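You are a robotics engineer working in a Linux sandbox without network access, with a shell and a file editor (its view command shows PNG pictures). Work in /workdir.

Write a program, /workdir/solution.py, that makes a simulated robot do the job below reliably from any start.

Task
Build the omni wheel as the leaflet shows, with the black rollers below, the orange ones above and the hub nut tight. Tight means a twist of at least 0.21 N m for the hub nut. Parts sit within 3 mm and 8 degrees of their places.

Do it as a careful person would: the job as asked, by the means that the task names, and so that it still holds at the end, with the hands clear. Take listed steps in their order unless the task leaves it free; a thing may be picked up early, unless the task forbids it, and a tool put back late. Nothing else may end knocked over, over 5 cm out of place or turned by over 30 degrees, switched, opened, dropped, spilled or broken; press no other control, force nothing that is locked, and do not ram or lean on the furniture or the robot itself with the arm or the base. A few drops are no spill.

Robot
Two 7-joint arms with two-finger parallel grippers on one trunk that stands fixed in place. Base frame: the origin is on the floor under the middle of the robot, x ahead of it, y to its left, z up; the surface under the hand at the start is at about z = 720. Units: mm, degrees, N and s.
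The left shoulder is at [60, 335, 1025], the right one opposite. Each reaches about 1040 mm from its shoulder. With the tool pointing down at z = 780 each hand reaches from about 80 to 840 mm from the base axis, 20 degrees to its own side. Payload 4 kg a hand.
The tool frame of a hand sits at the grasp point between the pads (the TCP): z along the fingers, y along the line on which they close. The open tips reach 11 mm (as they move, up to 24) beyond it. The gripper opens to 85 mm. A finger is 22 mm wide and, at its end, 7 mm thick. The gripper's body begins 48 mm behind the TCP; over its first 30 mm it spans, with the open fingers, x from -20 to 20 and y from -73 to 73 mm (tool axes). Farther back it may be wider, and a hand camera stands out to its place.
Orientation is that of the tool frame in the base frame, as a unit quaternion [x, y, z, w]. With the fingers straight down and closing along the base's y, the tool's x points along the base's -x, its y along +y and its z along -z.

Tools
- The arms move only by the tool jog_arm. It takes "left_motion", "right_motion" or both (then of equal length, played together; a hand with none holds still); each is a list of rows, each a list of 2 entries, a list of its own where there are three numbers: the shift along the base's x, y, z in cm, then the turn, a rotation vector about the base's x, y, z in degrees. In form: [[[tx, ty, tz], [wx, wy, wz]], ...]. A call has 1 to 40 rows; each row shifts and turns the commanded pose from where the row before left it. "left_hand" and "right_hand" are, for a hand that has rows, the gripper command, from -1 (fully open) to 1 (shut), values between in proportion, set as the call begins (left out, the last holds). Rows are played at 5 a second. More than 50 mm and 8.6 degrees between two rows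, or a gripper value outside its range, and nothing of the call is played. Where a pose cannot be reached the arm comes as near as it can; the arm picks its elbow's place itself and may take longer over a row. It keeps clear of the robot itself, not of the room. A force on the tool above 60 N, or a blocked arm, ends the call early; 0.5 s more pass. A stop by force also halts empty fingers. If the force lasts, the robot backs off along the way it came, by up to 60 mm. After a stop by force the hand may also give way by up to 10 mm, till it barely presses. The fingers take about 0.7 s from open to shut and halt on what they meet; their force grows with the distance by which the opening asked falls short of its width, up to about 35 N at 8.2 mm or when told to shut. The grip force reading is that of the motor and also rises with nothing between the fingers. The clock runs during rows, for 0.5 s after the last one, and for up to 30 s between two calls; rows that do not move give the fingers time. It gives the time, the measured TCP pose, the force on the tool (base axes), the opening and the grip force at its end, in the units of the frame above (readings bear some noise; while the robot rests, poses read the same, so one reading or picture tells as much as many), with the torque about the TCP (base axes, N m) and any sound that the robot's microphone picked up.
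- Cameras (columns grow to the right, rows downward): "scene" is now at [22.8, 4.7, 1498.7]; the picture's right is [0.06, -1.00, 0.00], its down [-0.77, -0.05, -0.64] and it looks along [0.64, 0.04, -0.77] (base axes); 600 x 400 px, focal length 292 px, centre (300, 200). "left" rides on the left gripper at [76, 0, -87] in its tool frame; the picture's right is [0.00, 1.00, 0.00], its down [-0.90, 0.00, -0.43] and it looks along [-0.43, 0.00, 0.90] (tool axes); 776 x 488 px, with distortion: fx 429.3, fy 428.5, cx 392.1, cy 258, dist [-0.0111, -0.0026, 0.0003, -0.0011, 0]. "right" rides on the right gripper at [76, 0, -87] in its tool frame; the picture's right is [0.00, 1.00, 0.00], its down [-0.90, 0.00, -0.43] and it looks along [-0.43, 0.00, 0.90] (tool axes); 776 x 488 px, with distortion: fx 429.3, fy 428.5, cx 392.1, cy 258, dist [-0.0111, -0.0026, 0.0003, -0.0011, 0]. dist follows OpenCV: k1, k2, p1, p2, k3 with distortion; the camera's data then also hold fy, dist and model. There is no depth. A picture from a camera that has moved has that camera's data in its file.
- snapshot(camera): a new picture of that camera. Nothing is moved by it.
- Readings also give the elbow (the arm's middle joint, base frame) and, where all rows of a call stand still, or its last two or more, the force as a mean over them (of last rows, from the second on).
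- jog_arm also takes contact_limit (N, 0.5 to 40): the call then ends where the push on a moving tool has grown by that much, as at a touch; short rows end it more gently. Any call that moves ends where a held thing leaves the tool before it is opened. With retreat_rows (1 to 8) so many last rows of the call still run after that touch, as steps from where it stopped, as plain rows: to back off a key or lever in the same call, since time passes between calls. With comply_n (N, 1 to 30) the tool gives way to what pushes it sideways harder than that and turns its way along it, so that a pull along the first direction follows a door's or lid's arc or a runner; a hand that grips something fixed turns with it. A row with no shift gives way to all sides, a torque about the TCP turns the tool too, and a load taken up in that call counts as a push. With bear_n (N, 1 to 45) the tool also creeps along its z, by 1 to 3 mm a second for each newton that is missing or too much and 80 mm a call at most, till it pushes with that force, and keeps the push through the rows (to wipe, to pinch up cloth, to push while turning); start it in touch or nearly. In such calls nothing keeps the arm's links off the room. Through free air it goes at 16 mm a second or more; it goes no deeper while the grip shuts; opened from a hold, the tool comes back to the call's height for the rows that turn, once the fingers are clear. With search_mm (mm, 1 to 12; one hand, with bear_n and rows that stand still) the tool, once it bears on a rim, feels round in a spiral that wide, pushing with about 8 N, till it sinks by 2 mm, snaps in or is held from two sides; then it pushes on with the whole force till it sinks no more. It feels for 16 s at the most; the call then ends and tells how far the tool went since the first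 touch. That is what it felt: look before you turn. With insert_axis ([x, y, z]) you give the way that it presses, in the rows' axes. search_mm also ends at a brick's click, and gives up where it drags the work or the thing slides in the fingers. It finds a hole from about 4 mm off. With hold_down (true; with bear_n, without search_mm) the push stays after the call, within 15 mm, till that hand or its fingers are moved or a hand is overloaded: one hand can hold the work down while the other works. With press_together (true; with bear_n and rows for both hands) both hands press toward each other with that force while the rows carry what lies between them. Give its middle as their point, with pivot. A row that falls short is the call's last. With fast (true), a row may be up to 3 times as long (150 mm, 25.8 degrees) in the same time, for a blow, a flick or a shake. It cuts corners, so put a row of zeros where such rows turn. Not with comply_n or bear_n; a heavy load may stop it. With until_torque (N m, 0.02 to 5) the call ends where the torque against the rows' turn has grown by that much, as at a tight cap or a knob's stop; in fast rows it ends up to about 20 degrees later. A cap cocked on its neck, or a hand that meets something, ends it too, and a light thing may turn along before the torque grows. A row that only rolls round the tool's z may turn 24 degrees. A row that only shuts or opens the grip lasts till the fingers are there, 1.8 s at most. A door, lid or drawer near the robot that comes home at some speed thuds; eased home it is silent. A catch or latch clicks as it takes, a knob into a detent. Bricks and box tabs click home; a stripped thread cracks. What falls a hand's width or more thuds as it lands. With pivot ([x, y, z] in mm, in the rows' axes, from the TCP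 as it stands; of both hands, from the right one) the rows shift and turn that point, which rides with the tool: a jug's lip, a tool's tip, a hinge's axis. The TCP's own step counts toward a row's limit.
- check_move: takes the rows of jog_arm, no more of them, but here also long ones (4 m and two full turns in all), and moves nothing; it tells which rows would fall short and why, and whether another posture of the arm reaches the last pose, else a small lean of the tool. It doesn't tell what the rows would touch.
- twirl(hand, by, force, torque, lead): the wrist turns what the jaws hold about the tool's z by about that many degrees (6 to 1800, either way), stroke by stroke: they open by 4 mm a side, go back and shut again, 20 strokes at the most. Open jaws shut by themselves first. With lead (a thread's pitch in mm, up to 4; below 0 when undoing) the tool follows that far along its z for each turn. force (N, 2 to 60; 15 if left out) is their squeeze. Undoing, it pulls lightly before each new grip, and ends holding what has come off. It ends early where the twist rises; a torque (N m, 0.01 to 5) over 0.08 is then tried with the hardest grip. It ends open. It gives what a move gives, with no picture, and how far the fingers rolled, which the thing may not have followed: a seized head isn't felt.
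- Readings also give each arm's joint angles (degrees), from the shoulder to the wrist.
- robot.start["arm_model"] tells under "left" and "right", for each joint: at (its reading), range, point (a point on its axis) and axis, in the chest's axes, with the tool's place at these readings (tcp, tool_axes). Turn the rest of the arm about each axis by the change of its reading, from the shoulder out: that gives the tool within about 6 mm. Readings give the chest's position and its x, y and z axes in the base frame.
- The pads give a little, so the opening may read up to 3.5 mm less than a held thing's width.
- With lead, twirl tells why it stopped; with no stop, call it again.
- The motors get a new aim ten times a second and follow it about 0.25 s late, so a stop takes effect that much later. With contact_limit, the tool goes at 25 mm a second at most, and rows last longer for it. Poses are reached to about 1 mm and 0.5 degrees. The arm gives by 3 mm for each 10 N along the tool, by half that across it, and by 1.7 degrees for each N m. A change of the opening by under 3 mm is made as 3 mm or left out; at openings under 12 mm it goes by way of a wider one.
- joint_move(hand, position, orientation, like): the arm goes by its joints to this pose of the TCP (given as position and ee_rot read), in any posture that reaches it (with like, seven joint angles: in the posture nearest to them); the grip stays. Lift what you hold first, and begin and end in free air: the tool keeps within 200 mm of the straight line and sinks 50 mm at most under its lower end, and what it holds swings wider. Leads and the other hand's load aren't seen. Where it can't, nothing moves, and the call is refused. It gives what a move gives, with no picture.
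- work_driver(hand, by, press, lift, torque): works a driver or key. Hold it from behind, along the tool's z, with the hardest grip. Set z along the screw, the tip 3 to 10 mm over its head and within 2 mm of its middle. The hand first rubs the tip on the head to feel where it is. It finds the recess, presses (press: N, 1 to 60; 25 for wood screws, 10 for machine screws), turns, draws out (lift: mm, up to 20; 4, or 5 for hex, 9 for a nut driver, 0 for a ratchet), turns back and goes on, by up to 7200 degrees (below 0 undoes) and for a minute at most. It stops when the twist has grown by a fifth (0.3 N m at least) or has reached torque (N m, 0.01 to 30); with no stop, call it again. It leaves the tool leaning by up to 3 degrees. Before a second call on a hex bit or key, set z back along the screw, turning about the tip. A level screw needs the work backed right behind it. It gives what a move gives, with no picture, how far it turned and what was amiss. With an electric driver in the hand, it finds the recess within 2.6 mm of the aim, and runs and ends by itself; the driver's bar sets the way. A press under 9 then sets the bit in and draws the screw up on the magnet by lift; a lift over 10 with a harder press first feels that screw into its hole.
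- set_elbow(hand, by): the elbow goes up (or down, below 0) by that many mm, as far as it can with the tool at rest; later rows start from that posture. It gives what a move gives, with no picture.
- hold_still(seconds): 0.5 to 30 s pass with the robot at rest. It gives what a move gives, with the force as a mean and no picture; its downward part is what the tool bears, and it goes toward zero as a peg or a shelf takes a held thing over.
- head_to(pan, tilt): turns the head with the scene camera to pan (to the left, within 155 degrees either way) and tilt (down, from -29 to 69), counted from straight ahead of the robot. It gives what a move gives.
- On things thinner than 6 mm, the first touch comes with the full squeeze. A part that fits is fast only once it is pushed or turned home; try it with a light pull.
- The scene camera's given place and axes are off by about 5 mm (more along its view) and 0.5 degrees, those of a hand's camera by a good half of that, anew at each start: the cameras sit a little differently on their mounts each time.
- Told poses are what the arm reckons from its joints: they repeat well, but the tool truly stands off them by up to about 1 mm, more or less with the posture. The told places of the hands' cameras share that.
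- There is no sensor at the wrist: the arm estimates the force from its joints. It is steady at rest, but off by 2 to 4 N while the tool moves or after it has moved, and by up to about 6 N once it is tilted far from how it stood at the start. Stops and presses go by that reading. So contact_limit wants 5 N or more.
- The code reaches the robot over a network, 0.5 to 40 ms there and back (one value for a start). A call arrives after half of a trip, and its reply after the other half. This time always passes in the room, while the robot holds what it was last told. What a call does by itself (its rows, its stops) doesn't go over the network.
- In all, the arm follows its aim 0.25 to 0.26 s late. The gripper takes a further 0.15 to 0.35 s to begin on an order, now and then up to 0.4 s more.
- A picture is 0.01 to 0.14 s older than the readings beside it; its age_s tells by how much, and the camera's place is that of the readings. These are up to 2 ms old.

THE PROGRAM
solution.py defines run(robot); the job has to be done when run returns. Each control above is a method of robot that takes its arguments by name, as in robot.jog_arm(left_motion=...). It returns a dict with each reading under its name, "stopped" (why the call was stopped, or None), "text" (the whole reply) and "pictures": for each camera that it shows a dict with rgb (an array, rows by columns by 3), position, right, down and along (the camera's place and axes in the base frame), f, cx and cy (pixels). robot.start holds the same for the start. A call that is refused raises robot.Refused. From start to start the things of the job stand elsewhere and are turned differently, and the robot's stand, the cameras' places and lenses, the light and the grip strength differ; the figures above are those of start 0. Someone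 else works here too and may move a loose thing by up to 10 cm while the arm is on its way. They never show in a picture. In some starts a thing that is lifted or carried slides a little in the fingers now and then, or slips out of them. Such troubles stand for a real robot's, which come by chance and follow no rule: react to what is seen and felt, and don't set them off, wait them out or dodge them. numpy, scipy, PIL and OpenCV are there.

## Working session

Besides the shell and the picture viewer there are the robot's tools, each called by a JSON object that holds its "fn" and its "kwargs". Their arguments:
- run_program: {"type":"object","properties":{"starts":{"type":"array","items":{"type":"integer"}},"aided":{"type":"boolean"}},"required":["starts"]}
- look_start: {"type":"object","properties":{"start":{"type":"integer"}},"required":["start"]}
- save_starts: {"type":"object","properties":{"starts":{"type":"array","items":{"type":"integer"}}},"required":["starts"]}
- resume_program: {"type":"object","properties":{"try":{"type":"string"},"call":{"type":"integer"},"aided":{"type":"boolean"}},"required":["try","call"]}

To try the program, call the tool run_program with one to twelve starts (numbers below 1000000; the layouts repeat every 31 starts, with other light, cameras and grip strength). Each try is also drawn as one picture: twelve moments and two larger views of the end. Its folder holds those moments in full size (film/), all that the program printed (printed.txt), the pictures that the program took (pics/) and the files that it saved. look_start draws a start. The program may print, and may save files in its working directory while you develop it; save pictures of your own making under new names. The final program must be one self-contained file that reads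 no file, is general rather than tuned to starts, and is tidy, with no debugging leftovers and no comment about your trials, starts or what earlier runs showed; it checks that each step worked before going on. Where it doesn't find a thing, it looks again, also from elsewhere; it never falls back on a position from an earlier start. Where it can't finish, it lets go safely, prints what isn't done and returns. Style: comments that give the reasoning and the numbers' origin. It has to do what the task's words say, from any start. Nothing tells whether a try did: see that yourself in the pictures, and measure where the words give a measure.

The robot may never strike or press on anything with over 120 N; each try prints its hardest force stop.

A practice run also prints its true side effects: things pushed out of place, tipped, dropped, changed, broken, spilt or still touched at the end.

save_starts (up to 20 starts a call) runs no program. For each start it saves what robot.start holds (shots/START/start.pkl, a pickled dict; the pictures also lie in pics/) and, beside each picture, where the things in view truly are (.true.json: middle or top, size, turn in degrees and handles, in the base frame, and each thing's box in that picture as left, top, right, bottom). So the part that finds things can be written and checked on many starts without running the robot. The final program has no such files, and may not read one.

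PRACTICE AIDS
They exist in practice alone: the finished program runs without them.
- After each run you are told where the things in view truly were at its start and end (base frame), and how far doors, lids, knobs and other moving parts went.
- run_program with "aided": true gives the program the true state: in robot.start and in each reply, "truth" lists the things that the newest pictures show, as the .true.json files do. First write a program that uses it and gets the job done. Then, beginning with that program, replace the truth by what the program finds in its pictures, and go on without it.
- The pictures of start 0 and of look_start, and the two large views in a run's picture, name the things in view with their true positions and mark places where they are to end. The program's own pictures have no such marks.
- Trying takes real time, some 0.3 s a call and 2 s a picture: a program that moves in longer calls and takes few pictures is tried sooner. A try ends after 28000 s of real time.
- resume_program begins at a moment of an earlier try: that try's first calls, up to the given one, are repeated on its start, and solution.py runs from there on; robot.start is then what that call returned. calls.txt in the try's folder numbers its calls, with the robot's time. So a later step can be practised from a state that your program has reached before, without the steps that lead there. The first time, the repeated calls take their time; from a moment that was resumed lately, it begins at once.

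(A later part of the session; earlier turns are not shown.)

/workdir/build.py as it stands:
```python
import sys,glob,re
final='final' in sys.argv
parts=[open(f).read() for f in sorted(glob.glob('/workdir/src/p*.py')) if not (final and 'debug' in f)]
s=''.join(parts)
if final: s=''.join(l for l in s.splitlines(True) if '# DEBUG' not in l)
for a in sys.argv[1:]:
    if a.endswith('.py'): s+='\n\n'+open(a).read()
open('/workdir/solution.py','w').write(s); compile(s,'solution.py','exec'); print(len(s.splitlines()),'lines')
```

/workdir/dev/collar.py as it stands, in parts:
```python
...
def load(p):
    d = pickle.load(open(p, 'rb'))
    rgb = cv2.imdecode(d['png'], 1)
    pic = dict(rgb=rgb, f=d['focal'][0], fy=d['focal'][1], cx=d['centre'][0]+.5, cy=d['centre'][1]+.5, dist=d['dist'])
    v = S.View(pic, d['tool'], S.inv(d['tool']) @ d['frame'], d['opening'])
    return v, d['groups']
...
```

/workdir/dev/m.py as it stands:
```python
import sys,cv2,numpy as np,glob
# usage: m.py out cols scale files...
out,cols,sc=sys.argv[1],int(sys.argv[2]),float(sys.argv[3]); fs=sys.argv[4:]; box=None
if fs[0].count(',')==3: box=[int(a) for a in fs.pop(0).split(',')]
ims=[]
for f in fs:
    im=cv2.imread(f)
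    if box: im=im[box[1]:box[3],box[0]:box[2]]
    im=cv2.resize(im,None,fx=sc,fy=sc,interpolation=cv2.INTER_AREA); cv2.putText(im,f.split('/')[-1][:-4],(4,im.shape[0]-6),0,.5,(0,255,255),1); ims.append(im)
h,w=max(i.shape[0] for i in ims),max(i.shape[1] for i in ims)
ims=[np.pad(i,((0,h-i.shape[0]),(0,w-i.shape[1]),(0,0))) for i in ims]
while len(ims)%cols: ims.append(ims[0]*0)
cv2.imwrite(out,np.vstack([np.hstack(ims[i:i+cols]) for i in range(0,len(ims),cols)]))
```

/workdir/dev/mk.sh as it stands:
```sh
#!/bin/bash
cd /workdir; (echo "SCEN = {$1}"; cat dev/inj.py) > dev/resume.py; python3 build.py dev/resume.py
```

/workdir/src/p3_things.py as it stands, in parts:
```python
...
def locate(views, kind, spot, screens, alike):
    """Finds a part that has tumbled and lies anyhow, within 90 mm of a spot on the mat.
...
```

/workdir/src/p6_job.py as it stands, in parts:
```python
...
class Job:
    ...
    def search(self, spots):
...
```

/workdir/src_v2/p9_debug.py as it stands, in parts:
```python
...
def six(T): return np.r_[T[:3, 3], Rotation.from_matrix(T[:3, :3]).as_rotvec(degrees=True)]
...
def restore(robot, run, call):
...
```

{"fn": "resume_program", "kwargs": {"try": "024_start17", "call": 249}}

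```text
start 17: the program ran to its end; ended at 648 s after 63 calls; force stops 0; side effects: none; picture: runs/030_start17/film.png
truly, at the start (base frame, mm): black roller middle [565.0, 115.0, 750.0], turned -90.0 degrees; black roller middle [565.0, 175.0, 750.0], turned -90.0 degrees; black roller middle [565.0, 235.0, 750.0], turned -90.0 degrees; black roller middle [637.0, 115.0, 750.0], turned -90.0 degrees; black roller middle [637.0, 175.0, 750.0], turned -90.0 degrees; black roller middle [637.0, 235.0, 750.0], turned -90.0 degrees; orange roller middle [565.0, -135.0, 750.0], turned -90.0 degrees; orange roller middle [565.0, -195.0, 750.0], turned -90.0 degrees; orange roller middle [565.0, -255.0, 750.0], turned -90.0 degrees; orange roller middle [637.0, -135.0, 750.0], turned -90.0 degrees; orange roller middle [637.0, -195.0, 750.0], turned -90.0 degrees; orange roller middle [637.0, -255.0, 750.0], turned -90.0 degrees; middle plate middle [747.0, 170.0, 752.0], turned -90.0 degrees; cover plate middle [747.0, -190.0, 748.0], turned -90.0 degrees; thrust collar middle [762.0, 38.0, 744.0], turned -90.0 degrees; hub nut middle [762.0, -58.0, 747.0], turned -90.0 degrees
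truly, at the end (base frame, mm): black roller middle [641.0, -50.0, 751.0], turned -90.0 degrees; black roller middle [607.0, -30.0, 751.0], turned 29.0 degrees; black roller middle [607.0, 10.0, 751.0], turned -30.0 degrees; orange roller middle [661.0, -45.0, 776.0], turned -61.0 degrees; orange roller middle [622.0, 25.0, 776.0], turned -61.0 degrees; orange roller middle [662.0, 24.0, 776.0], turned -121.0 degrees; orange roller middle [602.0, -9.0, 776.0], turned 179.0 degrees; orange roller middle [681.0, -10.0, 776.0], turned 179.0 degrees; orange roller middle [621.0, -44.0, 776.0], turned -120.0 degrees; middle plate middle [642.0, -10.0, 767.0], turned -91.0 degrees; cover plate middle [642.0, -10.0, 788.0], turned -31.0 degrees; thrust collar middle [762.0, 38.0, 744.0], turned -90.0 degrees; hub nut middle [762.0, -58.0, 747.0], turned -90.0 degrees
scenario ('024_start17', 249) drop(job,(0,0,0)) 0.3
Trying again: the cover plate slipped out of the fingers.
count 14 of 14 stuck 0
```

{"fn": "resume_program", "kwargs": {"try": "024_start46", "call": 120}}

```text
start 46: the program ran to its end; ended at 366 s after 50 calls; force stops 0; side effects: none; picture: runs/031_start46/film.png
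truly, at the start (base frame, mm): black roller middle [515.0, 15.0, 750.0], turned -90.0 degrees; black roller middle [515.0, 75.0, 750.0], turned -90.0 degrees; black roller middle [515.0, 135.0, 750.0], turned -90.0 degrees; black roller middle [587.0, 15.0, 750.0], turned -90.0 degrees; black roller middle [587.0, 75.0, 750.0], turned -90.0 degrees; black roller middle [587.0, 135.0, 750.0], turned -90.0 degrees; orange roller middle [515.0, -235.0, 750.0], turned -90.0 degrees; orange roller middle [515.0, -295.0, 750.0], turned -90.0 degrees; orange roller middle [515.0, -355.0, 750.0], turned -90.0 degrees; orange roller middle [587.0, -235.0, 750.0], turned -90.0 degrees; orange roller middle [587.0, -295.0, 750.0], turned -90.0 degrees; orange roller middle [587.0, -355.0, 750.0], turned -90.0 degrees; middle plate middle [697.0, 70.0, 752.0], turned -90.0 degrees; cover plate middle [697.0, -290.0, 748.0], turned -90.0 degrees; thrust collar middle [712.0, -62.0, 744.0], turned -90.0 degrees; hub nut middle [712.0, -158.0, 747.0], turned -90.0 degrees
truly, at the end (base frame, mm): black roller middle [557.0, -90.0, 751.0], turned 150.0 degrees; black roller middle [558.0, -131.0, 751.0], turned 30.0 degrees; black roller middle [627.0, -130.0, 751.0], turned -30.0 degrees; black roller middle [592.0, -150.0, 751.0], turned -89.0 degrees; black roller middle [627.0, -90.0, 751.0], turned -150.0 degrees; black roller middle [592.0, -70.0, 751.0], turned -90.0 degrees; orange roller middle [515.0, -235.0, 750.0], turned -90.0 degrees; orange roller middle [515.0, -295.0, 750.0], turned -90.0 degrees; orange roller middle [515.0, -355.0, 750.0], turned -90.0 degrees; orange roller middle [587.0, -235.0, 750.0], turned -90.0 degrees; orange roller middle [587.0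, -295.0, 750.0], turned -90.0 degrees; orange roller middle [587.0, -355.0, 750.0], turned -90.0 degrees; middle plate middle [592.0, -110.0, 767.0], turned -90.0 degrees; cover plate middle [697.0, -290.0, 748.0], turned -90.0 degrees; thrust collar middle [712.0, -62.0, 744.0], turned -90.0 degrees; hub nut middle [712.0, -158.0, 747.0], turned -90.0 degrees
scenario ('024_start46', 120) drop(job,(-25,10,0)) 0.5
Trying again: the middle plate slipped out of the fingers.
count 7 of 7 stuck 0
```

{"fn": "resume_program", "kwargs": {"try": "024_start42", "call": 303}}

```text
start 42: the program ran to its end; ended at 962 s after 65 calls; force stops 0; side effects: none; picture: runs/032_start42/film.png
truly, at the start (base frame, mm): black roller middle [515.0, 65.0, 750.0], turned -90.0 degrees; black roller middle [515.0, 125.0, 750.0], turned -90.0 degrees; black roller middle [515.0, 185.0, 750.0], turned -90.0 degrees; black roller middle [587.0, 65.0, 750.0], turned -90.0 degrees; black roller middle [587.0, 125.0, 750.0], turned -90.0 degrees; black roller middle [587.0, 185.0, 750.0], turned -90.0 degrees; orange roller middle [515.0, -185.0, 750.0], turned -90.0 degrees; orange roller middle [515.0, -245.0, 750.0], turned -90.0 degrees; orange roller middle [515.0, -305.0, 750.0], turned -90.0 degrees; orange roller middle [587.0, -185.0, 750.0], turned -90.0 degrees; orange roller middle [587.0, -245.0, 750.0], turned -90.0 degrees; orange roller middle [587.0, -305.0, 750.0], turned -90.0 degrees; middle plate middle [697.0, 120.0, 752.0], turned -90.0 degrees; cover plate middle [697.0, -240.0, 748.0], turned -90.0 degrees; thrust collar middle [712.0, -12.0, 744.0], turned -90.0 degrees; hub nut middle [712.0, -108.0, 747.0], turned -90.0 degrees
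truly, at the end (base frame, mm): black roller middle [592.0, -100.0, 751.0], turned -89.0 degrees; black roller middle [557.0, -80.0, 751.0], turned 31.0 degrees; black roller middle [557.0, -40.0, 751.0], turned 150.0 degrees; orange roller middle [612.0, -94.0, 776.0], turned -60.0 degrees; orange roller middle [572.0, -25.0, 776.0], turned -60.0 degrees; orange roller middle [612.0, -24.0, 776.0], turned 60.0 degrees; orange roller middle [631.0, -59.0, 776.0], turned -179.0 degrees; orange roller middle [552.0, -59.0, 776.0], turned 180.0 degrees; orange roller middle [571.0, -94.0, 776.0], turned -120.0 degrees; middle plate middle [592.0, -59.0, 767.0], turned -90.0 degrees; cover plate middle [592.0, -60.0, 788.0], turned -90.0 degrees; thrust collar middle [592.0, -60.0, 800.0], turned -90.0 degrees; hub nut middle [592.0, -60.0, 812.0], turned -130.0 degrees
scenario ('024_start42', 303) drop(job,(-12,8,0)) 0.5
Trying again: the hub nut slipped out of the fingers.
count 16 of 16 stuck 0
```

```bash
cd /workdir && for r in 030_start17 031_start46 032_start42; do echo == $r; grep -v "wheel \[\|carry\|slot " runs/$r/log.txt | cut -c1-130; done
```

```text
== 030_start17
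[249] pick cover plate right 0.14 [ 747.83 -190.42  739.27   -0.03   -0.03    0.18] None
[253] seen [ 747.58 -189.7   739.8    -0.1    -0.3     0.14] 0.87
[256] gripped 27.7 [ 0.4  -0.41 -0.84 -0.08 -0.14  0.  ]
[257] INJECT drop (0, 0, 0)
[259] TROUBLE the cover plate slipped out of the fingers
[265]    shaft cover plate [-0.11 -0.27 43.28  0.55 -0.63  1.6 ] 0.84 0.98
[265] pick cover plate left 0.1 [641.29  -8.38 784.19   0.54  -0.63   0.99] None
[273] seen [642.   -10.2  783.63   0.04  -0.14   1.25] 0.89
[276] gripped 28.1 [ 0.22  0.12 -0.56  0.1  -0.15  0.08]
[276] put down 1.65 [721.69 109.98 739.17   0.     0.    46.36]
[289] pick cover plate left 0.29 [721.62 111.27 740.18   0.01  -0.06  45.81] None
[294] seen [721.26 109.7  739.8    0.08  -0.17  46.08] 0.88
[297] gripped 27.7 [ 0.05 -0.01 -0.13  0.18  0.03  0.19]
[299] held [ 0.04  0.02 -0.22  0.04 -0.16 -0.26] 0.87
[302] held [-0.02 -0.01 -0.01 -0.03  0.02 -0.04] 0.89
[304] entered 0.24 [-0.11 -0.24 -4.76] [ 0.1  0.1 -0.6]
[306] lowered 0.64 [ 0.1  0.  -0.1]
[310]    shaft cover plate [-0.06  0.17 39.59  0.39  0.14  0.41] 0.89 0.97
== 031_start46
[120] pick middle plate left 0.2 [697.12  70.53 738.56   0.03  -0.19   0.01] None
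[122] seen [696.82  69.32 740.01   0.02  -0.03   0.12] 0.85
[125] gripped 27.9 [-0.39 -0.09 -0.43 -0.1   0.01  0.13]
[126] INJECT drop (-25, 10, 0)
[128] TROUBLE the middle plate slipped out of the fingers
[136]    shaft middle plate [-0.14  0.3  13.39  1.15  1.36 -0.13] 0.19 0.38
[136] located middle plate [564.71 -96.59 774.12   0.77 -49.4  -55.27] 0.82
[136] pick middle plate right 0.08 [564.71 -96.59 774.12   0.77 -49.4  -55.27] None
[138] seen [565.12 -97.04 773.72   0.54 -49.16 -55.24] 0.8
[141] gripped 27.9 [-0.76  0.18 -0.14 -0.17  0.12 -0.11]
[141] put down 1.83 [671.68  10.44 739.27   0.     0.   -69.04]
[149] pick middle plate right 0.26 [671.37  10.47 739.83   0.08  -0.1   50.9 ] None
[153] seen [671.11  10.82 739.83   0.02  -0.01  50.88] 0.78
[156] gripped 27.9 [ 0.2  -0.25 -0.44  0.01  0.01 -0.14]
[158] held [-1.07 -0.63  0.05  0.06  0.01  0.07] 0.76
[161] held [-0.03 -0.01  0.04  0.   -0.    0.02] 0.75
[163] entered -0.13 [-0.08  0.48 -5.13] [-0.7 -1.  -0.5]
[164] lowered 0.27 [-1.4 -1.8  0.2]
[168]    shaft middle plate [ 0.15  0.11 14.75 -0.03  0.09 -0.01] 0.8 0.96
== 032_start42
[303] pick hub nut right 0.56 [ 711.6  -108.3   739.53    0.     -0.02   -0.  ] None
[310] seen [ 711.86 -108.07  740.59    0.01    0.03   -0.  ] 0.79
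[313] gripped 31.6 [-0.48 -0.01  0.22 -0.05 -0.08 -0.14]
[314] INJECT drop (-12, 8, 0)
[316] TROUBLE the hub nut slipped out of the fingers
[322] pick hub nut right 0.0 [539.85  -8.42 739.83  -0.09  -3.62  -0.  ] None
[325] seen [538.12  -7.37 739.58   3.03   0.11   0.09] 0.9
[328] gripped 32.1 [-0.24 -0.17  0.44 -0.1   0.2   0.06]
[328] put down 0.09 [523.02  15.53 739.54   0.     0.     0.25]
[337] pick hub nut right 0.04 [523.93  15.   739.9    0.01  -0.01  -0.  ] None
[339] seen [523.75  14.8  739.56  -0.03  -0.01  -0.  ] 0.66
[342] gripped 31.6 [-0.26  0.21  0.09 -0.09  0.11 -0.14]
[344] held [ 0.09 -0.53 -0.79 -0.08 -0.17 -0.  ] 0.74
[346] held [-0.   -0.03 -0.04 -0.07 -0.1   0.  ] 0.67
[350] nut on 4.21 [-0.63 -0.47 -1.79] [ 0.4 -0.6 -0.3]
[352]    shaft hub nut [ 0.17 -0.25 70.2  -0.09  0.25 -0.  ] 0.76 0.93
[352] twirl False gap 5.2
[355]    shaft hub nut [ 0.14 -0.22 67.97 -0.52  0.26  0.  ] 0.77 0.92
[355] twirl False gap 2.97
[358]    shaft hub nut [-0.08 -0.1  65.53 -0.28  0.22  0.  ] 0.88 0.95
[358] twirl False gap 0.53
[361]    shaft hub nut [-0.15 -0.22 65.45  0.29  0.23  0.  ] 0.86 0.91
[361] twirl True gap 0.45
[364]    shaft hub nut [-0.1  -0.22 65.46  0.16  0.28  0.  ] 0.86 0.93
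[364] twirl True gap 0.46
```

```bash
cd /workdir && dev/mk.sh '("024_start17",249):("drop(job,(-28,-18,0))",1), ("024_start46",120):("drop(job,(1,0.5,0))",1), ("024_start42",303):("drop(job,(0.5,0.5,0))",1), ("024_start14",272):("drop(job,(0.6,0.6,0))",1), ("024_start14",185):("drop(job,(12,-12,10))",1), ("024_start17",98):("drop(job,(10,-12,10))",1)'
```

```text
1899 lines
```

{"fn": "resume_program", "kwargs": {"try": "024_start17", "call": 249}}

```text
start 17: the program ran to its end; ended at 1241 s after 329 calls; force stops 0; side effects: none; picture: runs/033_start17/film.png
truly, at the start (base frame, mm): black roller middle [565.0, 115.0, 750.0], turned -90.0 degrees; black roller middle [565.0, 175.0, 750.0], turned -90.0 degrees; black roller middle [565.0, 235.0, 750.0], turned -90.0 degrees; black roller middle [637.0, 115.0, 750.0], turned -90.0 degrees; black roller middle [637.0, 175.0, 750.0], turned -90.0 degrees; black roller middle [637.0, 235.0, 750.0], turned -90.0 degrees; orange roller middle [565.0, -135.0, 750.0], turned -90.0 degrees; orange roller middle [565.0, -195.0, 750.0], turned -90.0 degrees; orange roller middle [565.0, -255.0, 750.0], turned -90.0 degrees; orange roller middle [637.0, -135.0, 750.0], turned -90.0 degrees; orange roller middle [637.0, -195.0, 750.0], turned -90.0 degrees; orange roller middle [637.0, -255.0, 750.0], turned -90.0 degrees; middle plate middle [747.0, 170.0, 752.0], turned -90.0 degrees; cover plate middle [747.0, -190.0, 748.0], turned -90.0 degrees; thrust collar middle [762.0, 38.0, 744.0], turned -90.0 degrees; hub nut middle [762.0, -58.0, 747.0], turned -90.0 degrees
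truly, at the end (base frame, mm): black roller middle [641.0, -50.0, 751.0], turned -91.0 degrees; black roller middle [607.0, -29.0, 751.0], turned 29.0 degrees; black roller middle [607.0, 11.0, 751.0], turned -31.0 degrees; orange roller middle [661.0, -45.0, 776.0], turned -61.0 degrees; orange roller middle [623.0, 25.0, 776.0], turned -62.0 degrees; orange roller middle [663.0, 24.0, 776.0], turned -122.0 degrees; orange roller middle [602.0, -9.0, 776.0], turned 178.0 degrees; orange roller middle [682.0, -11.0, 776.0], turned 178.0 degrees; orange roller middle [621.0, -44.0, 776.0], turned -121.0 degrees; middle plate middle [642.0, -10.0, 767.0], turned -91.0 degrees; cover plate middle [642.0, -10.0, 788.0], turned -91.0 degrees; thrust collar middle [762.0, 38.0, 744.0], turned -90.0 degrees; hub nut middle [762.0, -58.0, 747.0], turned -90.0 degrees
scenario ('024_start17', 249) drop(job,(-28,-18,0)) 0.3
Trying again: the cover plate slipped out of the fingers.
Trying again: no cover plate is to be seen.
Trying again: no cover plate is to be seen.
Trying again: no cover plate is to be seen.
Trying again: no cover plate is to be seen.
Trying again: no cover plate is to be seen.
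Trying again: no cover plate is to be seen.
Trying again: no cover plate is to be seen.
count 14 of 14 stuck 0
```

{"fn": "resume_program", "kwargs": {"try": "024_start46", "call": 120}}

```text
start 46: the program ran to its end; ended at 291 s after 18 calls; force stops 0; side effects: none; picture: runs/034_start46/film.png
truly, at the start (base frame, mm): black roller middle [515.0, 15.0, 750.0], turned -90.0 degrees; black roller middle [515.0, 75.0, 750.0], turned -90.0 degrees; black roller middle [515.0, 135.0, 750.0], turned -90.0 degrees; black roller middle [587.0, 15.0, 750.0], turned -90.0 degrees; black roller middle [587.0, 75.0, 750.0], turned -90.0 degrees; black roller middle [587.0, 135.0, 750.0], turned -90.0 degrees; orange roller middle [515.0, -235.0, 750.0], turned -90.0 degrees; orange roller middle [515.0, -295.0, 750.0], turned -90.0 degrees; orange roller middle [515.0, -355.0, 750.0], turned -90.0 degrees; orange roller middle [587.0, -235.0, 750.0], turned -90.0 degrees; orange roller middle [587.0, -295.0, 750.0], turned -90.0 degrees; orange roller middle [587.0, -355.0, 750.0], turned -90.0 degrees; middle plate middle [697.0, 70.0, 752.0], turned -90.0 degrees; cover plate middle [697.0, -290.0, 748.0], turned -90.0 degrees; thrust collar middle [712.0, -62.0, 744.0], turned -90.0 degrees; hub nut middle [712.0, -158.0, 747.0], turned -90.0 degrees
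truly, at the end (base frame, mm): black roller middle [557.0, -90.0, 751.0], turned 150.0 degrees; black roller middle [558.0, -131.0, 751.0], turned 31.0 degrees; black roller middle [627.0, -130.0, 751.0], turned -30.0 degrees; black roller middle [592.0, -150.0, 751.0], turned -90.0 degrees; black roller middle [626.0, -90.0, 751.0], turned -150.0 degrees; black roller middle [592.0, -70.0, 751.0], turned -90.0 degrees; orange roller middle [515.0, -235.0, 750.0], turned -90.0 degrees; orange roller middle [515.0, -295.0, 750.0], turned -90.0 degrees; orange roller middle [515.0, -355.0, 750.0], turned -90.0 degrees; orange roller middle [587.0, -235.0, 750.0], turned -90.0 degrees; orange roller middle [587.0, -295.0, 750.0], turned -90.0 degrees; orange roller middle [587.0, -355.0, 750.0], turned -90.0 degrees; middle plate middle [592.0, -110.0, 767.0], turned -90.0 degrees; cover plate middle [697.0, -290.0, 748.0], turned -90.0 degrees; thrust collar middle [712.0, -62.0, 744.0], turned -90.0 degrees; hub nut middle [712.0, -158.0, 747.0], turned -90.0 degrees
scenario ('024_start46', 120) drop(job,(1,0.5,0)) 0.5
Trying again: the middle plate slipped out of the fingers.
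count 7 of 7 stuck 0
```

{"fn": "resume_program", "kwargs": {"try": "024_start42", "call": 303}}

```text
start 42: the program ran to its end; ended at 929 s after 38 calls; force stops 0; side effects: none; picture: runs/035_start42/film.png
truly, at the start (base frame, mm): black roller middle [515.0, 65.0, 750.0], turned -90.0 degrees; black roller middle [515.0, 125.0, 750.0], turned -90.0 degrees; black roller middle [515.0, 185.0, 750.0], turned -90.0 degrees; black roller middle [587.0, 65.0, 750.0], turned -90.0 degrees; black roller middle [587.0, 125.0, 750.0], turned -90.0 degrees; black roller middle [587.0, 185.0, 750.0], turned -90.0 degrees; orange roller middle [515.0, -185.0, 750.0], turned -90.0 degrees; orange roller middle [515.0, -245.0, 750.0], turned -90.0 degrees; orange roller middle [515.0, -305.0, 750.0], turned -90.0 degrees; orange roller middle [587.0, -185.0, 750.0], turned -90.0 degrees; orange roller middle [587.0, -245.0, 750.0], turned -90.0 degrees; orange roller middle [587.0, -305.0, 750.0], turned -90.0 degrees; middle plate middle [697.0, 120.0, 752.0], turned -90.0 degrees; cover plate middle [697.0, -240.0, 748.0], turned -90.0 degrees; thrust collar middle [712.0, -12.0, 744.0], turned -90.0 degrees; hub nut middle [712.0, -108.0, 747.0], turned -90.0 degrees
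truly, at the end (base frame, mm): black roller middle [592.0, -101.0, 751.0], turned -90.0 degrees; black roller middle [558.0, -80.0, 751.0], turned 30.0 degrees; black roller middle [558.0, -40.0, 751.0], turned 150.0 degrees; orange roller middle [612.0, -95.0, 776.0], turned -61.0 degrees; orange roller middle [573.0, -26.0, 776.0], turned -61.0 degrees; orange roller middle [612.0, -26.0, 776.0], turned 59.0 degrees; orange roller middle [632.0, -61.0, 776.0], turned -180.0 degrees; orange roller middle [552.0, -60.0, 776.0], turned 179.0 degrees; orange roller middle [572.0, -94.0, 776.0], turned -121.0 degrees; middle plate middle [592.0, -60.0, 767.0], turned -91.0 degrees; cover plate middle [592.0, -60.0, 788.0], turned -91.0 degrees; thrust collar middle [592.0, -60.0, 800.0], turned -90.0 degrees; hub nut middle [592.0, -60.0, 812.0], turned -114.0 degrees
scenario ('024_start42', 303) drop(job,(0.5,0.5,0)) 0.5
Trying again: the hub nut slipped out of the fingers.
count 16 of 16 stuck 0
```

{"fn": "resume_program", "kwargs": {"try": "024_start14", "call": 272}}

```text
start 14: the program ran to its end; ended at 594 s after 21 calls; force stops 0; side effects: none; picture: runs/036_start14/film.png
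truly, at the start (base frame, mm): black roller middle [565.0, 215.0, 750.0], turned -90.0 degrees; black roller middle [565.0, 275.0, 750.0], turned -90.0 degrees; black roller middle [565.0, 335.0, 750.0], turned -90.0 degrees; black roller middle [637.0, 215.0, 750.0], turned -90.0 degrees; black roller middle [637.0, 275.0, 750.0], turned -90.0 degrees; black roller middle [637.0, 335.0, 750.0], turned -90.0 degrees; orange roller middle [565.0, -35.0, 750.0], turned -90.0 degrees; orange roller middle [565.0, -95.0, 750.0], turned -90.0 degrees; orange roller middle [565.0, -155.0, 750.0], turned -90.0 degrees; orange roller middle [637.0, -35.0, 750.0], turned -90.0 degrees; orange roller middle [637.0, -95.0, 750.0], turned -90.0 degrees; orange roller middle [637.0, -155.0, 750.0], turned -90.0 degrees; middle plate middle [747.0, 270.0, 752.0], turned -90.0 degrees; cover plate middle [747.0, -90.0, 748.0], turned -90.0 degrees; thrust collar middle [762.0, 138.0, 744.0], turned -90.0 degrees; hub nut middle [762.0, 42.0, 747.0], turned -90.0 degrees
truly, at the end (base frame, mm): black roller middle [642.0, 130.0, 751.0], turned -90.0 degrees; black roller middle [607.0, 111.0, 751.0], turned -31.0 degrees; black roller middle [608.0, 71.0, 751.0], turned 30.0 degrees; black roller middle [677.0, 110.0, 751.0], turned 30.0 degrees; orange roller middle [622.0, 56.0, 776.0], turned -121.0 degrees; orange roller middle [622.0, 125.0, 776.0], turned -61.0 degrees; orange roller middle [662.0, 56.0, 776.0], turned -61.0 degrees; orange roller middle [662.0, 125.0, 776.0], turned -121.0 degrees; orange roller middle [602.0, 91.0, 776.0], turned 180.0 degrees; orange roller middle [682.0, 90.0, 776.0], turned 180.0 degrees; middle plate middle [642.0, 90.0, 767.0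], turned -91.0 degrees; cover plate middle [642.0, 90.0, 788.0], turned -90.0 degrees; thrust collar middle [642.0, 90.0, 800.0], turned -90.0 degrees; hub nut middle [762.0, 42.0, 747.0], turned -90.0 degrees
scenario ('024_start14', 272) drop(job,(0.6,0.6,0)) 0.5
Trying again: the thrust collar slipped out of the fingers.
count 15 of 15 stuck 0
```

{"fn": "resume_program", "kwargs": {"try": "024_start14", "call": 185}}

```text
start 14: the program ran to its end; ended at 507 s after 62 calls; force stops 0; side effects: none; picture: runs/037_start14/film.png
truly, at the start (base frame, mm): black roller middle [565.0, 215.0, 750.0], turned -90.0 degrees; black roller middle [565.0, 275.0, 750.0], turned -90.0 degrees; black roller middle [565.0, 335.0, 750.0], turned -90.0 degrees; black roller middle [637.0, 215.0, 750.0], turned -90.0 degrees; black roller middle [637.0, 275.0, 750.0], turned -90.0 degrees; black roller middle [637.0, 335.0, 750.0], turned -90.0 degrees; orange roller middle [565.0, -35.0, 750.0], turned -90.0 degrees; orange roller middle [565.0, -95.0, 750.0], turned -90.0 degrees; orange roller middle [565.0, -155.0, 750.0], turned -90.0 degrees; orange roller middle [637.0, -35.0, 750.0], turned -90.0 degrees; orange roller middle [637.0, -95.0, 750.0], turned -90.0 degrees; orange roller middle [637.0, -155.0, 750.0], turned -90.0 degrees; middle plate middle [747.0, 270.0, 752.0], turned -90.0 degrees; cover plate middle [747.0, -90.0, 748.0], turned -90.0 degrees; thrust collar middle [762.0, 138.0, 744.0], turned -90.0 degrees; hub nut middle [762.0, 42.0, 747.0], turned -90.0 degrees
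truly, at the end (base frame, mm): black roller middle [677.0, 69.0, 751.0], turned -30.0 degrees; black roller middle [643.0, 129.0, 751.0], turned -90.0 degrees; black roller middle [608.0, 110.0, 751.0], turned -31.0 degrees; black roller middle [608.0, 70.0, 751.0], turned 30.0 degrees; black roller middle [642.0, 49.0, 751.0], turned -90.0 degrees; black roller middle [677.0, 110.0, 751.0], turned 30.0 degrees; orange roller middle [622.0, 56.0, 776.0], turned -121.0 degrees; orange roller middle [636.0, 114.0, 774.0], turned -79.0 degrees; orange roller middle [565.0, -155.0, 750.0], turned -90.0 degrees; orange roller middle [637.0, -35.0, 750.0], turned -90.0 degrees; orange roller middle [602.0, 91.0, 776.0], turned 179.0 degrees; orange roller middle [682.0, 89.0, 776.0], turned 179.0 degrees; middle plate middle [642.0, 90.0, 767.0], turned -91.0 degrees; cover plate middle [747.0, -90.0, 748.0], turned -90.0 degrees; thrust collar middle [762.0, 138.0, 744.0], turned -90.0 degrees; hub nut middle [762.0, 42.0, 747.0], turned -90.0 degrees
scenario ('024_start14', 185) drop(job,(12,-12,10)) 0.3
Trying again: the orange roller slipped out of the fingers.
count 10 of 10 stuck 0
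```

{"fn": "resume_program", "kwargs": {"try": "024_start17", "call": 98}}

```text
start 17: the program ran to its end; ended at 1437 s after 778 calls; force stops 0; side effects: none; picture: runs/038_start17/film.png
truly, at the start (base frame, mm): black roller middle [565.0, 115.0, 750.0], turned -90.0 degrees; black roller middle [565.0, 175.0, 750.0], turned -90.0 degrees; black roller middle [565.0, 235.0, 750.0], turned -90.0 degrees; black roller middle [637.0, 115.0, 750.0], turned -90.0 degrees; black roller middle [637.0, 175.0, 750.0], turned -90.0 degrees; black roller middle [637.0, 235.0, 750.0], turned -90.0 degrees; orange roller middle [565.0, -135.0, 750.0], turned -90.0 degrees; orange roller middle [565.0, -195.0, 750.0], turned -90.0 degrees; orange roller middle [565.0, -255.0, 750.0], turned -90.0 degrees; orange roller middle [637.0, -135.0, 750.0], turned -90.0 degrees; orange roller middle [637.0, -195.0, 750.0], turned -90.0 degrees; orange roller middle [637.0, -255.0, 750.0], turned -90.0 degrees; middle plate middle [747.0, 170.0, 752.0], turned -90.0 degrees; cover plate middle [747.0, -190.0, 748.0], turned -90.0 degrees; thrust collar middle [762.0, 38.0, 744.0], turned -90.0 degrees; hub nut middle [762.0, -58.0, 747.0], turned -90.0 degrees
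truly, at the end (base frame, mm): black roller middle [642.0, 29.0, 751.0], turned -90.0 degrees; black roller middle [643.0, -51.0, 751.0], turned -90.0 degrees; black roller middle [607.0, -31.0, 751.0], turned 30.0 degrees; black roller middle [677.0, -31.0, 751.0], turned -30.0 degrees; black roller middle [619.0, -4.0, 753.0], turned -23.0 degrees; black roller middle [572.0, 66.0, 750.0], turned -30.0 degrees; orange roller middle [565.0, -135.0, 750.0], turned -90.0 degrees; orange roller middle [565.0, -195.0, 750.0], turned -90.0 degrees; orange roller middle [565.0, -255.0, 750.0], turned -90.0 degrees; orange roller middle [637.0, -135.0, 750.0], turned -90.0 degrees; orange roller middle [637.0, -195.0, 750.0], turned -90.0 degrees; orange roller middle [637.0, -255.0, 750.0], turned -90.0 degrees; middle plate middle [747.0, 170.0, 752.0], turned -90.0 degrees; cover plate middle [747.0, -190.0, 748.0], turned -90.0 degrees; thrust collar middle [762.0, 38.0, 744.0], turned -90.0 degrees; hub nut middle [762.0, -58.0, 747.0], turned -90.0 degrees
scenario ('024_start17', 98) drop(job,(10,-12,10)) 0.6
Trying again: the black roller slipped out of the fingers.
Trying again: the black roller does not go into its slot.
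Trying again: the fingers have no room at the black roller.
Trying again: the black roller does not go into its slot.
Trying again: the fingers have no room at the black roller.
Trying again: the black roller does not go into its slot.
Trying again: the black roller does not go into its slot.
Trying again: the fingers have no room at the black roller.
Trying again: the black roller does not go into its slot.
Trying again: the black roller does not go into its slot.
Trying again: the black roller does not go into its slot.
Trying again: the black roller does not go into its slot.
Trying again: the black roller does not go into its slot.
Trying again: the fingers have no room at the black roller.
Trying again: the fingers have no room at the black roller.
count 4 of 5 stuck 14
```

```bash
cd /workdir && sed -n '/^\[3[0-9]\] pick/,/^\[7[0-9]\] pick/p' runs/020_start16/log.txt | grep -v "carry" | cut -c1-120 | head -30; echo; grep -v "wheel \[\|carry\|slot " runs/033_start17/log.txt | cut -c1-130 | head -50; ls runs/033_start17/*located*jpg | head -4
```

```text
[34] pick black roller right 0.19 [564.2  134.87 749.71  -0.    -0.01  -0.32] 90
[36] seen [565.19 134.82 749.93  -0.     0.     0.81] 0.8
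[39] gripped 18.4 [ 0.45  0.65  0.35 -0.06  0.11  0.2 ]
[41] held [ 0.08  0.38 -0.49 -0.   -0.44 -0.11] 0.73
[41] wheel [ 642.03 -110.3   739.65   -0.12   -0.07    0.07] 0.72
[42] TROUBLE the black roller slipped out of the fingers
[46] wheel [ 641.88 -110.39  740.08   -0.02    0.12    0.16] 0.8
[46] wheel [ 642.95 -110.62  739.62   -0.15   -0.15    0.07] 0.74
[46]    slot 90 [-0.35  0.34 -0.12  0.    0.13 -0.45] 0.73 0.99
[46]    slot 210 [-0.01 -0.12 -0.21  0.01 -1.45  2.34] 0.75 1.0
[46]    slot 330 [ 0.14  0.15 -0.03  0.   -1.05  0.27] 0.81 0.99
[46] pick black roller left 0.48 [565.97  14.73 748.74   0.    -0.     0.7 ] 150
[49] seen [564.5   14.5  749.4    0.    -0.02  -0.38] 0.73
[52] gripped 18.1 [ 0.1   0.33 -0.03  0.17 -0.02 -0.21]
[54] held [ 0.51 -0.25  0.98  0.01 -1.79 -0.42] 0.83
[54] wheel [ 641.84 -110.04  740.09    0.12    0.14    0.1 ] 0.8
[62] lowered -0.31 [-0.6   0.35 -1.31] [ 0.7 -0.4 -1.4]
[66] wheel [ 642.23 -110.18  740.2    -0.06   -0.05    0.05] 0.73
[66]    slot 90 [-0.49  0.21  0.05 -0.    0.8  -0.74] 0.56 1.0
[66]    slot 150 [-0.24 -0.7   0.03  0.    0.05 -0.19] 0.72 0.99
[66]    slot 210 [-0.01 -0.28  0.07  0.   -0.13  0.3 ] 0.72 1.0
[66]    slot 330 [-1.09  0.03  0.03 -0.01 -0.54 -2.02] 0.88 0.99
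[66] pick black roller left 0.22 [637.98  14.87 748.67   0.     0.01   0.23] 30
[68] seen [636.5   14.88 749.42   0.    -0.03   1.43] 0.74
[71] gripped 18.9 [-0.28 -0.47  0.22  0.12 -0.03  0.16]
[73] held [ 0.34 -0.05  0.31 -0.   -0.75 -0.11] 0.76
[73] wheel [ 641.67 -109.96  740.45    0.06    0.03   -0.04] 0.81
[75] lowered 0.23 [ 0.31 -0.09 -0.77] [ 1.2 -0.1  0. ]
[79] wheel [ 642.2  -110.29  739.99   -0.08   -0.19   -0.24] 0.75
[79]    slot 30 [ 1.03 -0.32  0.03 -0.01  0.63  1.7 ] 0.72 1.0

[249] pick cover plate right 0.14 [ 747.83 -190.42  739.27   -0.03   -0.03    0.18] None
[253] seen [ 747.52 -189.69  739.9    -0.1    -0.26    0.14] 0.87
[256] gripped 27.7 [ 0.34 -0.37 -0.52  0.06 -0.08  0.1 ]
[257] INJECT drop (-28, -18, 0)
[259] TROUBLE the cover plate slipped out of the fingers
[265]    shaft cover plate [-0.15 -0.06 34.31 -0.65  2.08  0.58] 0.37 0.54
[265] located cover plate [606.41  -9.34 781.36  16.19 -69.04 -49.36] 0.28
[278]    shaft cover plate [-0.17 -0.05 34.73 -0.96  2.63  0.61] 0.36 0.54
[278] located cover plate [607.69  -9.82 781.08  15.97 -69.12 -49.53] 0.25
[301] TROUBLE no cover plate is to be seen
[310] located cover plate [ 908.9  -168.8   778.2   -33.45   33.73 -123.44] 0.09
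[320]    shaft cover plate [-0.2  -0.14 34.74 -0.37  2.63  0.66] 0.35 0.54
[320] located cover plate [ 608.32   -5.89  779.75   98.53  -28.49 -146.7 ] 0.23
[341] TROUBLE no cover plate is to be seen
[353]    shaft cover plate [-0.36 -0.01 35.41 -0.01  3.25  0.65] 0.31 0.51
[353] located cover plate [ 623.19  -38.29  776.54   43.61   94.24 -139.04] 0.26
[363] located cover plate [885.48  16.42 789.04   0.06  70.97 -33.34] 0.2
[380] TROUBLE no cover plate is to be seen
[390]    shaft cover plate [ 0.07 -0.17 34.07  0.71  2.46  0.75] 0.32 0.43
[390] located cover plate [613.75 -25.73 792.13  59.92 -29.07 -57.75] 0.3
[412] TROUBLE no cover plate is to be seen
[423]    shaft cover plate [-0.12 -0.15 35.21 -0.52  3.26  0.29] 0.28 0.43
[423] located cover plate [614.24 -23.59 798.34  56.85  -6.43 -56.51] 0.28
[440] TROUBLE no cover plate is to be seen
[453] located cover plate [ 903.63  109.46  799.64  -82.98  -42.62 -153.43] 0.14
[466]    shaft cover plate [-0.37  0.05 35.3   0.06  3.12  0.42] 0.31 0.52
[466] located cover plate [ 617.84  -35.14  779.3    62.82   68.48 -126.12] 0.23
[482] TROUBLE no cover plate is to be seen
[494]    shaft cover plate [-0.4   0.01 35.66 -0.19  3.73  0.66] 0.32 0.51
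[494] located cover plate [ 634.24  -41.58  780.52   36.92   99.53 -141.03] 0.23
[504] located cover plate [889.01  16.33 769.94  30.68  57.48   6.44] 0.17
[520] TROUBLE no cover plate is to be seen
[533] located cover plate [894.02 119.48 784.11 -38.28  52.22  -2.05] 0.11
[539]    shaft cover plate [-0.38 -0.43 35.68 -0.63  1.49  0.05] 0.21 0.37
[539] located cover plate [617.89 -24.56 789.94 -17.37 -46.39 108.41] 0.88
[539] pick cover plate left 0.24 [617.89 -24.56 789.94 -17.37 -46.39 108.41] None
[541] seen [616.88 -23.04 789.2  -17.6  -45.83 108.17] 0.9
[544] gripped 27.7 [-0.94 -0.1   0.06  0.25 -0.2   0.27]
[544] put down 2.06 [721.69 184.98 739.17   0.     0.   117.05]
[555] pick cover plate left 0.18 [722.53 185.52 738.99  -0.09   0.    54.43] None
[558] seen [722.71 184.65 739.49   0.08  -0.17  54.39] 0.87
[561] gripped 27.7 [ 0.17 -0.28 -0.36 -0.32  0.02 -0.24]
[563] held [-0.13 -0.01  0.26  0.12 -0.08 -0.1 ] 0.85
[566] held [ 0.   -0.01  0.   -0.04 -0.03 -0.02] 0.88
[570] entered -0.19 [ 0.21 -0.01 -5.19] [ 1.2 -1.1 -1.2]
[572] lowered 0.91 [-0.4  0.1  1.4]
[576]    shaft cover plate [ 0.01 -0.16 40.06  0.3  -0.12 -0.49] 0.87 0.96
runs/033_start17/v265_located5.jpg
runs/033_start17/v265_located6.jpg
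runs/033_start17/v278_located13.jpg
runs/033_start17/v278_located14.jpg
```

```bash
cd /workdir && python3 dev/m.py /tmp/a.png 2 0.55 runs/033_start17/v265_located*.jpg runs/033_start17/v539_located*.jpg
```

```text
(no output)
```

View /tmp/a.png

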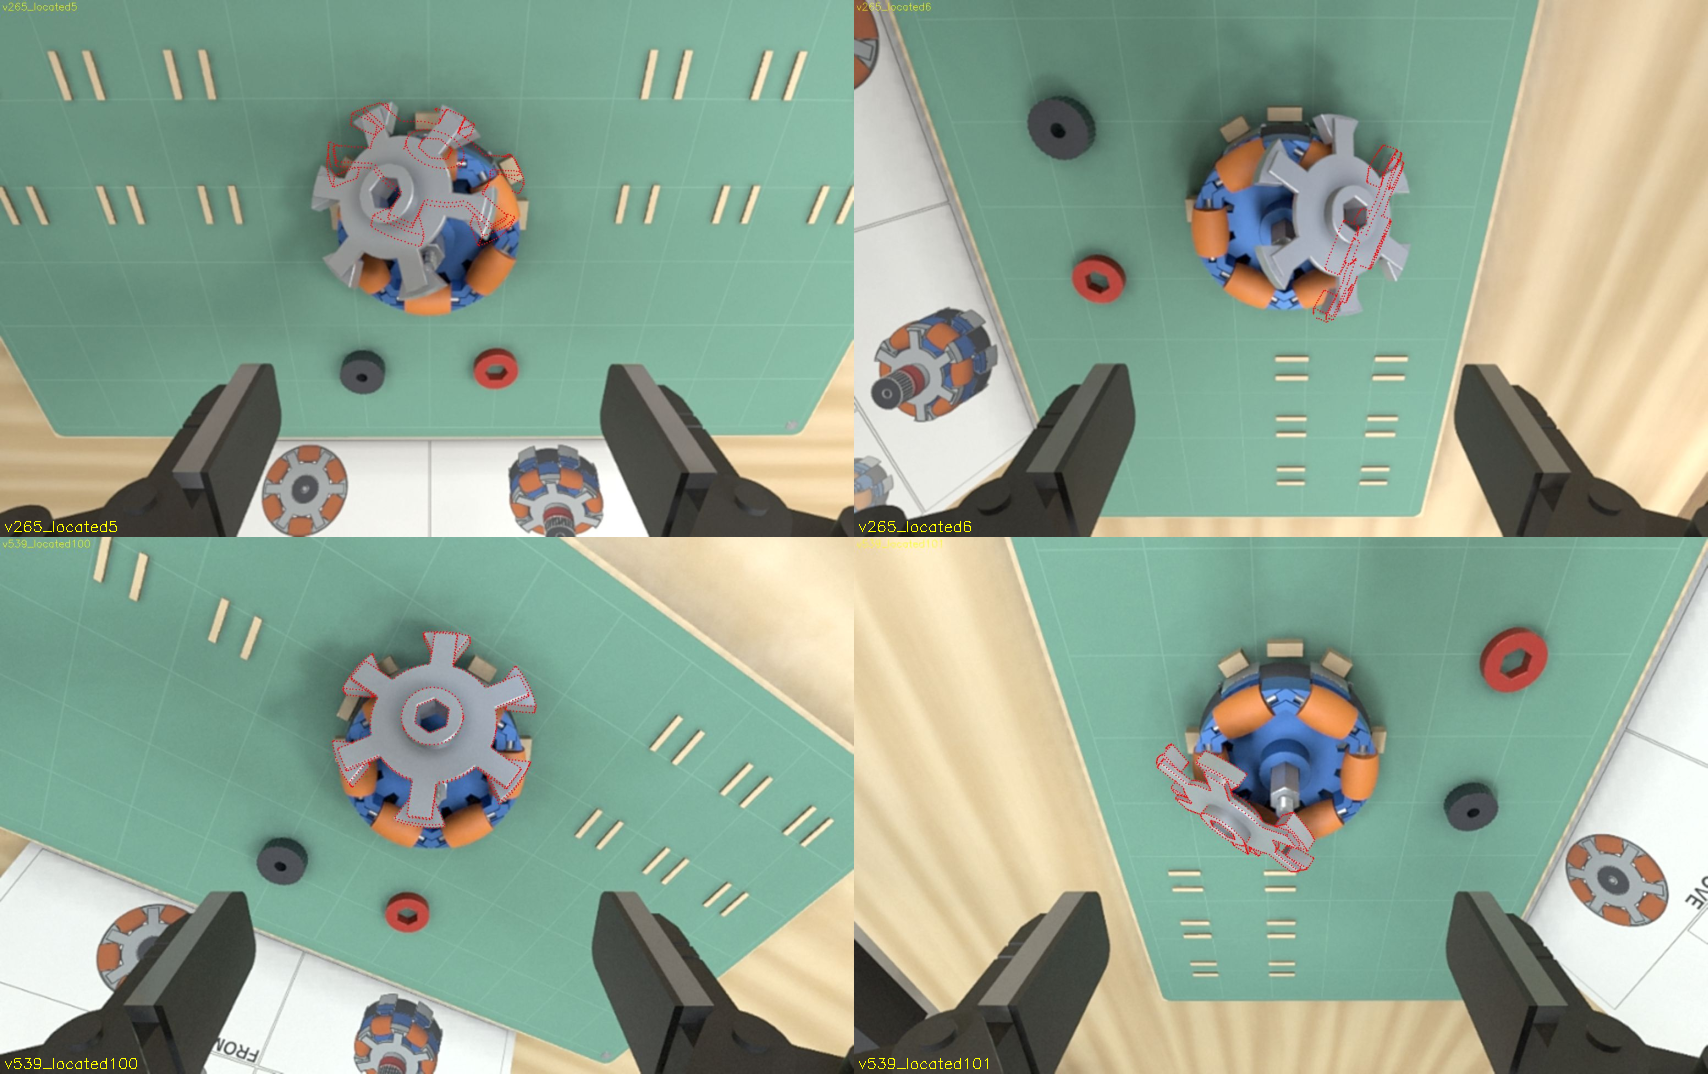

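```bash
cd /workdir && cat > dev/loc.py <<'EOF'
import sys, time
sys.path.insert(0, '/workdir/dev')
from collar import *
class R: start = {}
job = S.restore(R(), '033_start17', 259)
files = sorted(glob.glob('/workdir/runs/033_start17/v*_located*.pkl'), key=lambda f: int(re.search(r'located(\d+)', f).group(1)))
for a, b in zip(files[::2], files[1::2]):
    (va, g), (vb, _) = load(a), load(b)
    if g[0][0][0, 3] > 800: continue
    t = time.time()
    th = S.locate([va, vb], S.COVER_PLATE, job.wheel.frame[:3, 3], job.wheel.bodies, [])
    print(a[-22:], S.six(th.frame), round(th.share, 2), round(time.time() - t, 1))
EOF
python3 dev/loc.py
```

```text
rt17/v265_located5.pkl [617.36 -21.79 790.41  41.55 -15.56 -62.86] 0.88 1.8
t17/v278_located13.pkl [618.4  -22.55 790.17  41.42 -15.58 -62.99] 0.87 1.6
t17/v320_located26.pkl [617.38 -21.38 790.15  41.39 -15.65 -62.93] 0.88 1.8
t17/v353_located37.pkl [617.47 -21.32 790.28  41.62 -15.53 -62.94] 0.87 1.7
t17/v390_located50.pkl [618.53 -22.84 789.96   7.03 -43.04  51.32] 0.89 1.7
t17/v423_located61.pkl [618.16 -23.44 790.42 -17.19 -46.44 107.99] 0.89 1.8
t17/v466_located74.pkl [617.4  -21.34 790.18  41.73 -15.58 -62.86] 0.87 1.8
t17/v494_located85.pkl [618.13 -23.36 790.36  41.56 -15.67 -63.15] 0.88 1.7
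17/v539_located100.pkl [617.89 -24.56 789.93  41.49 -15.54 -62.55] 0.88 1.7
```

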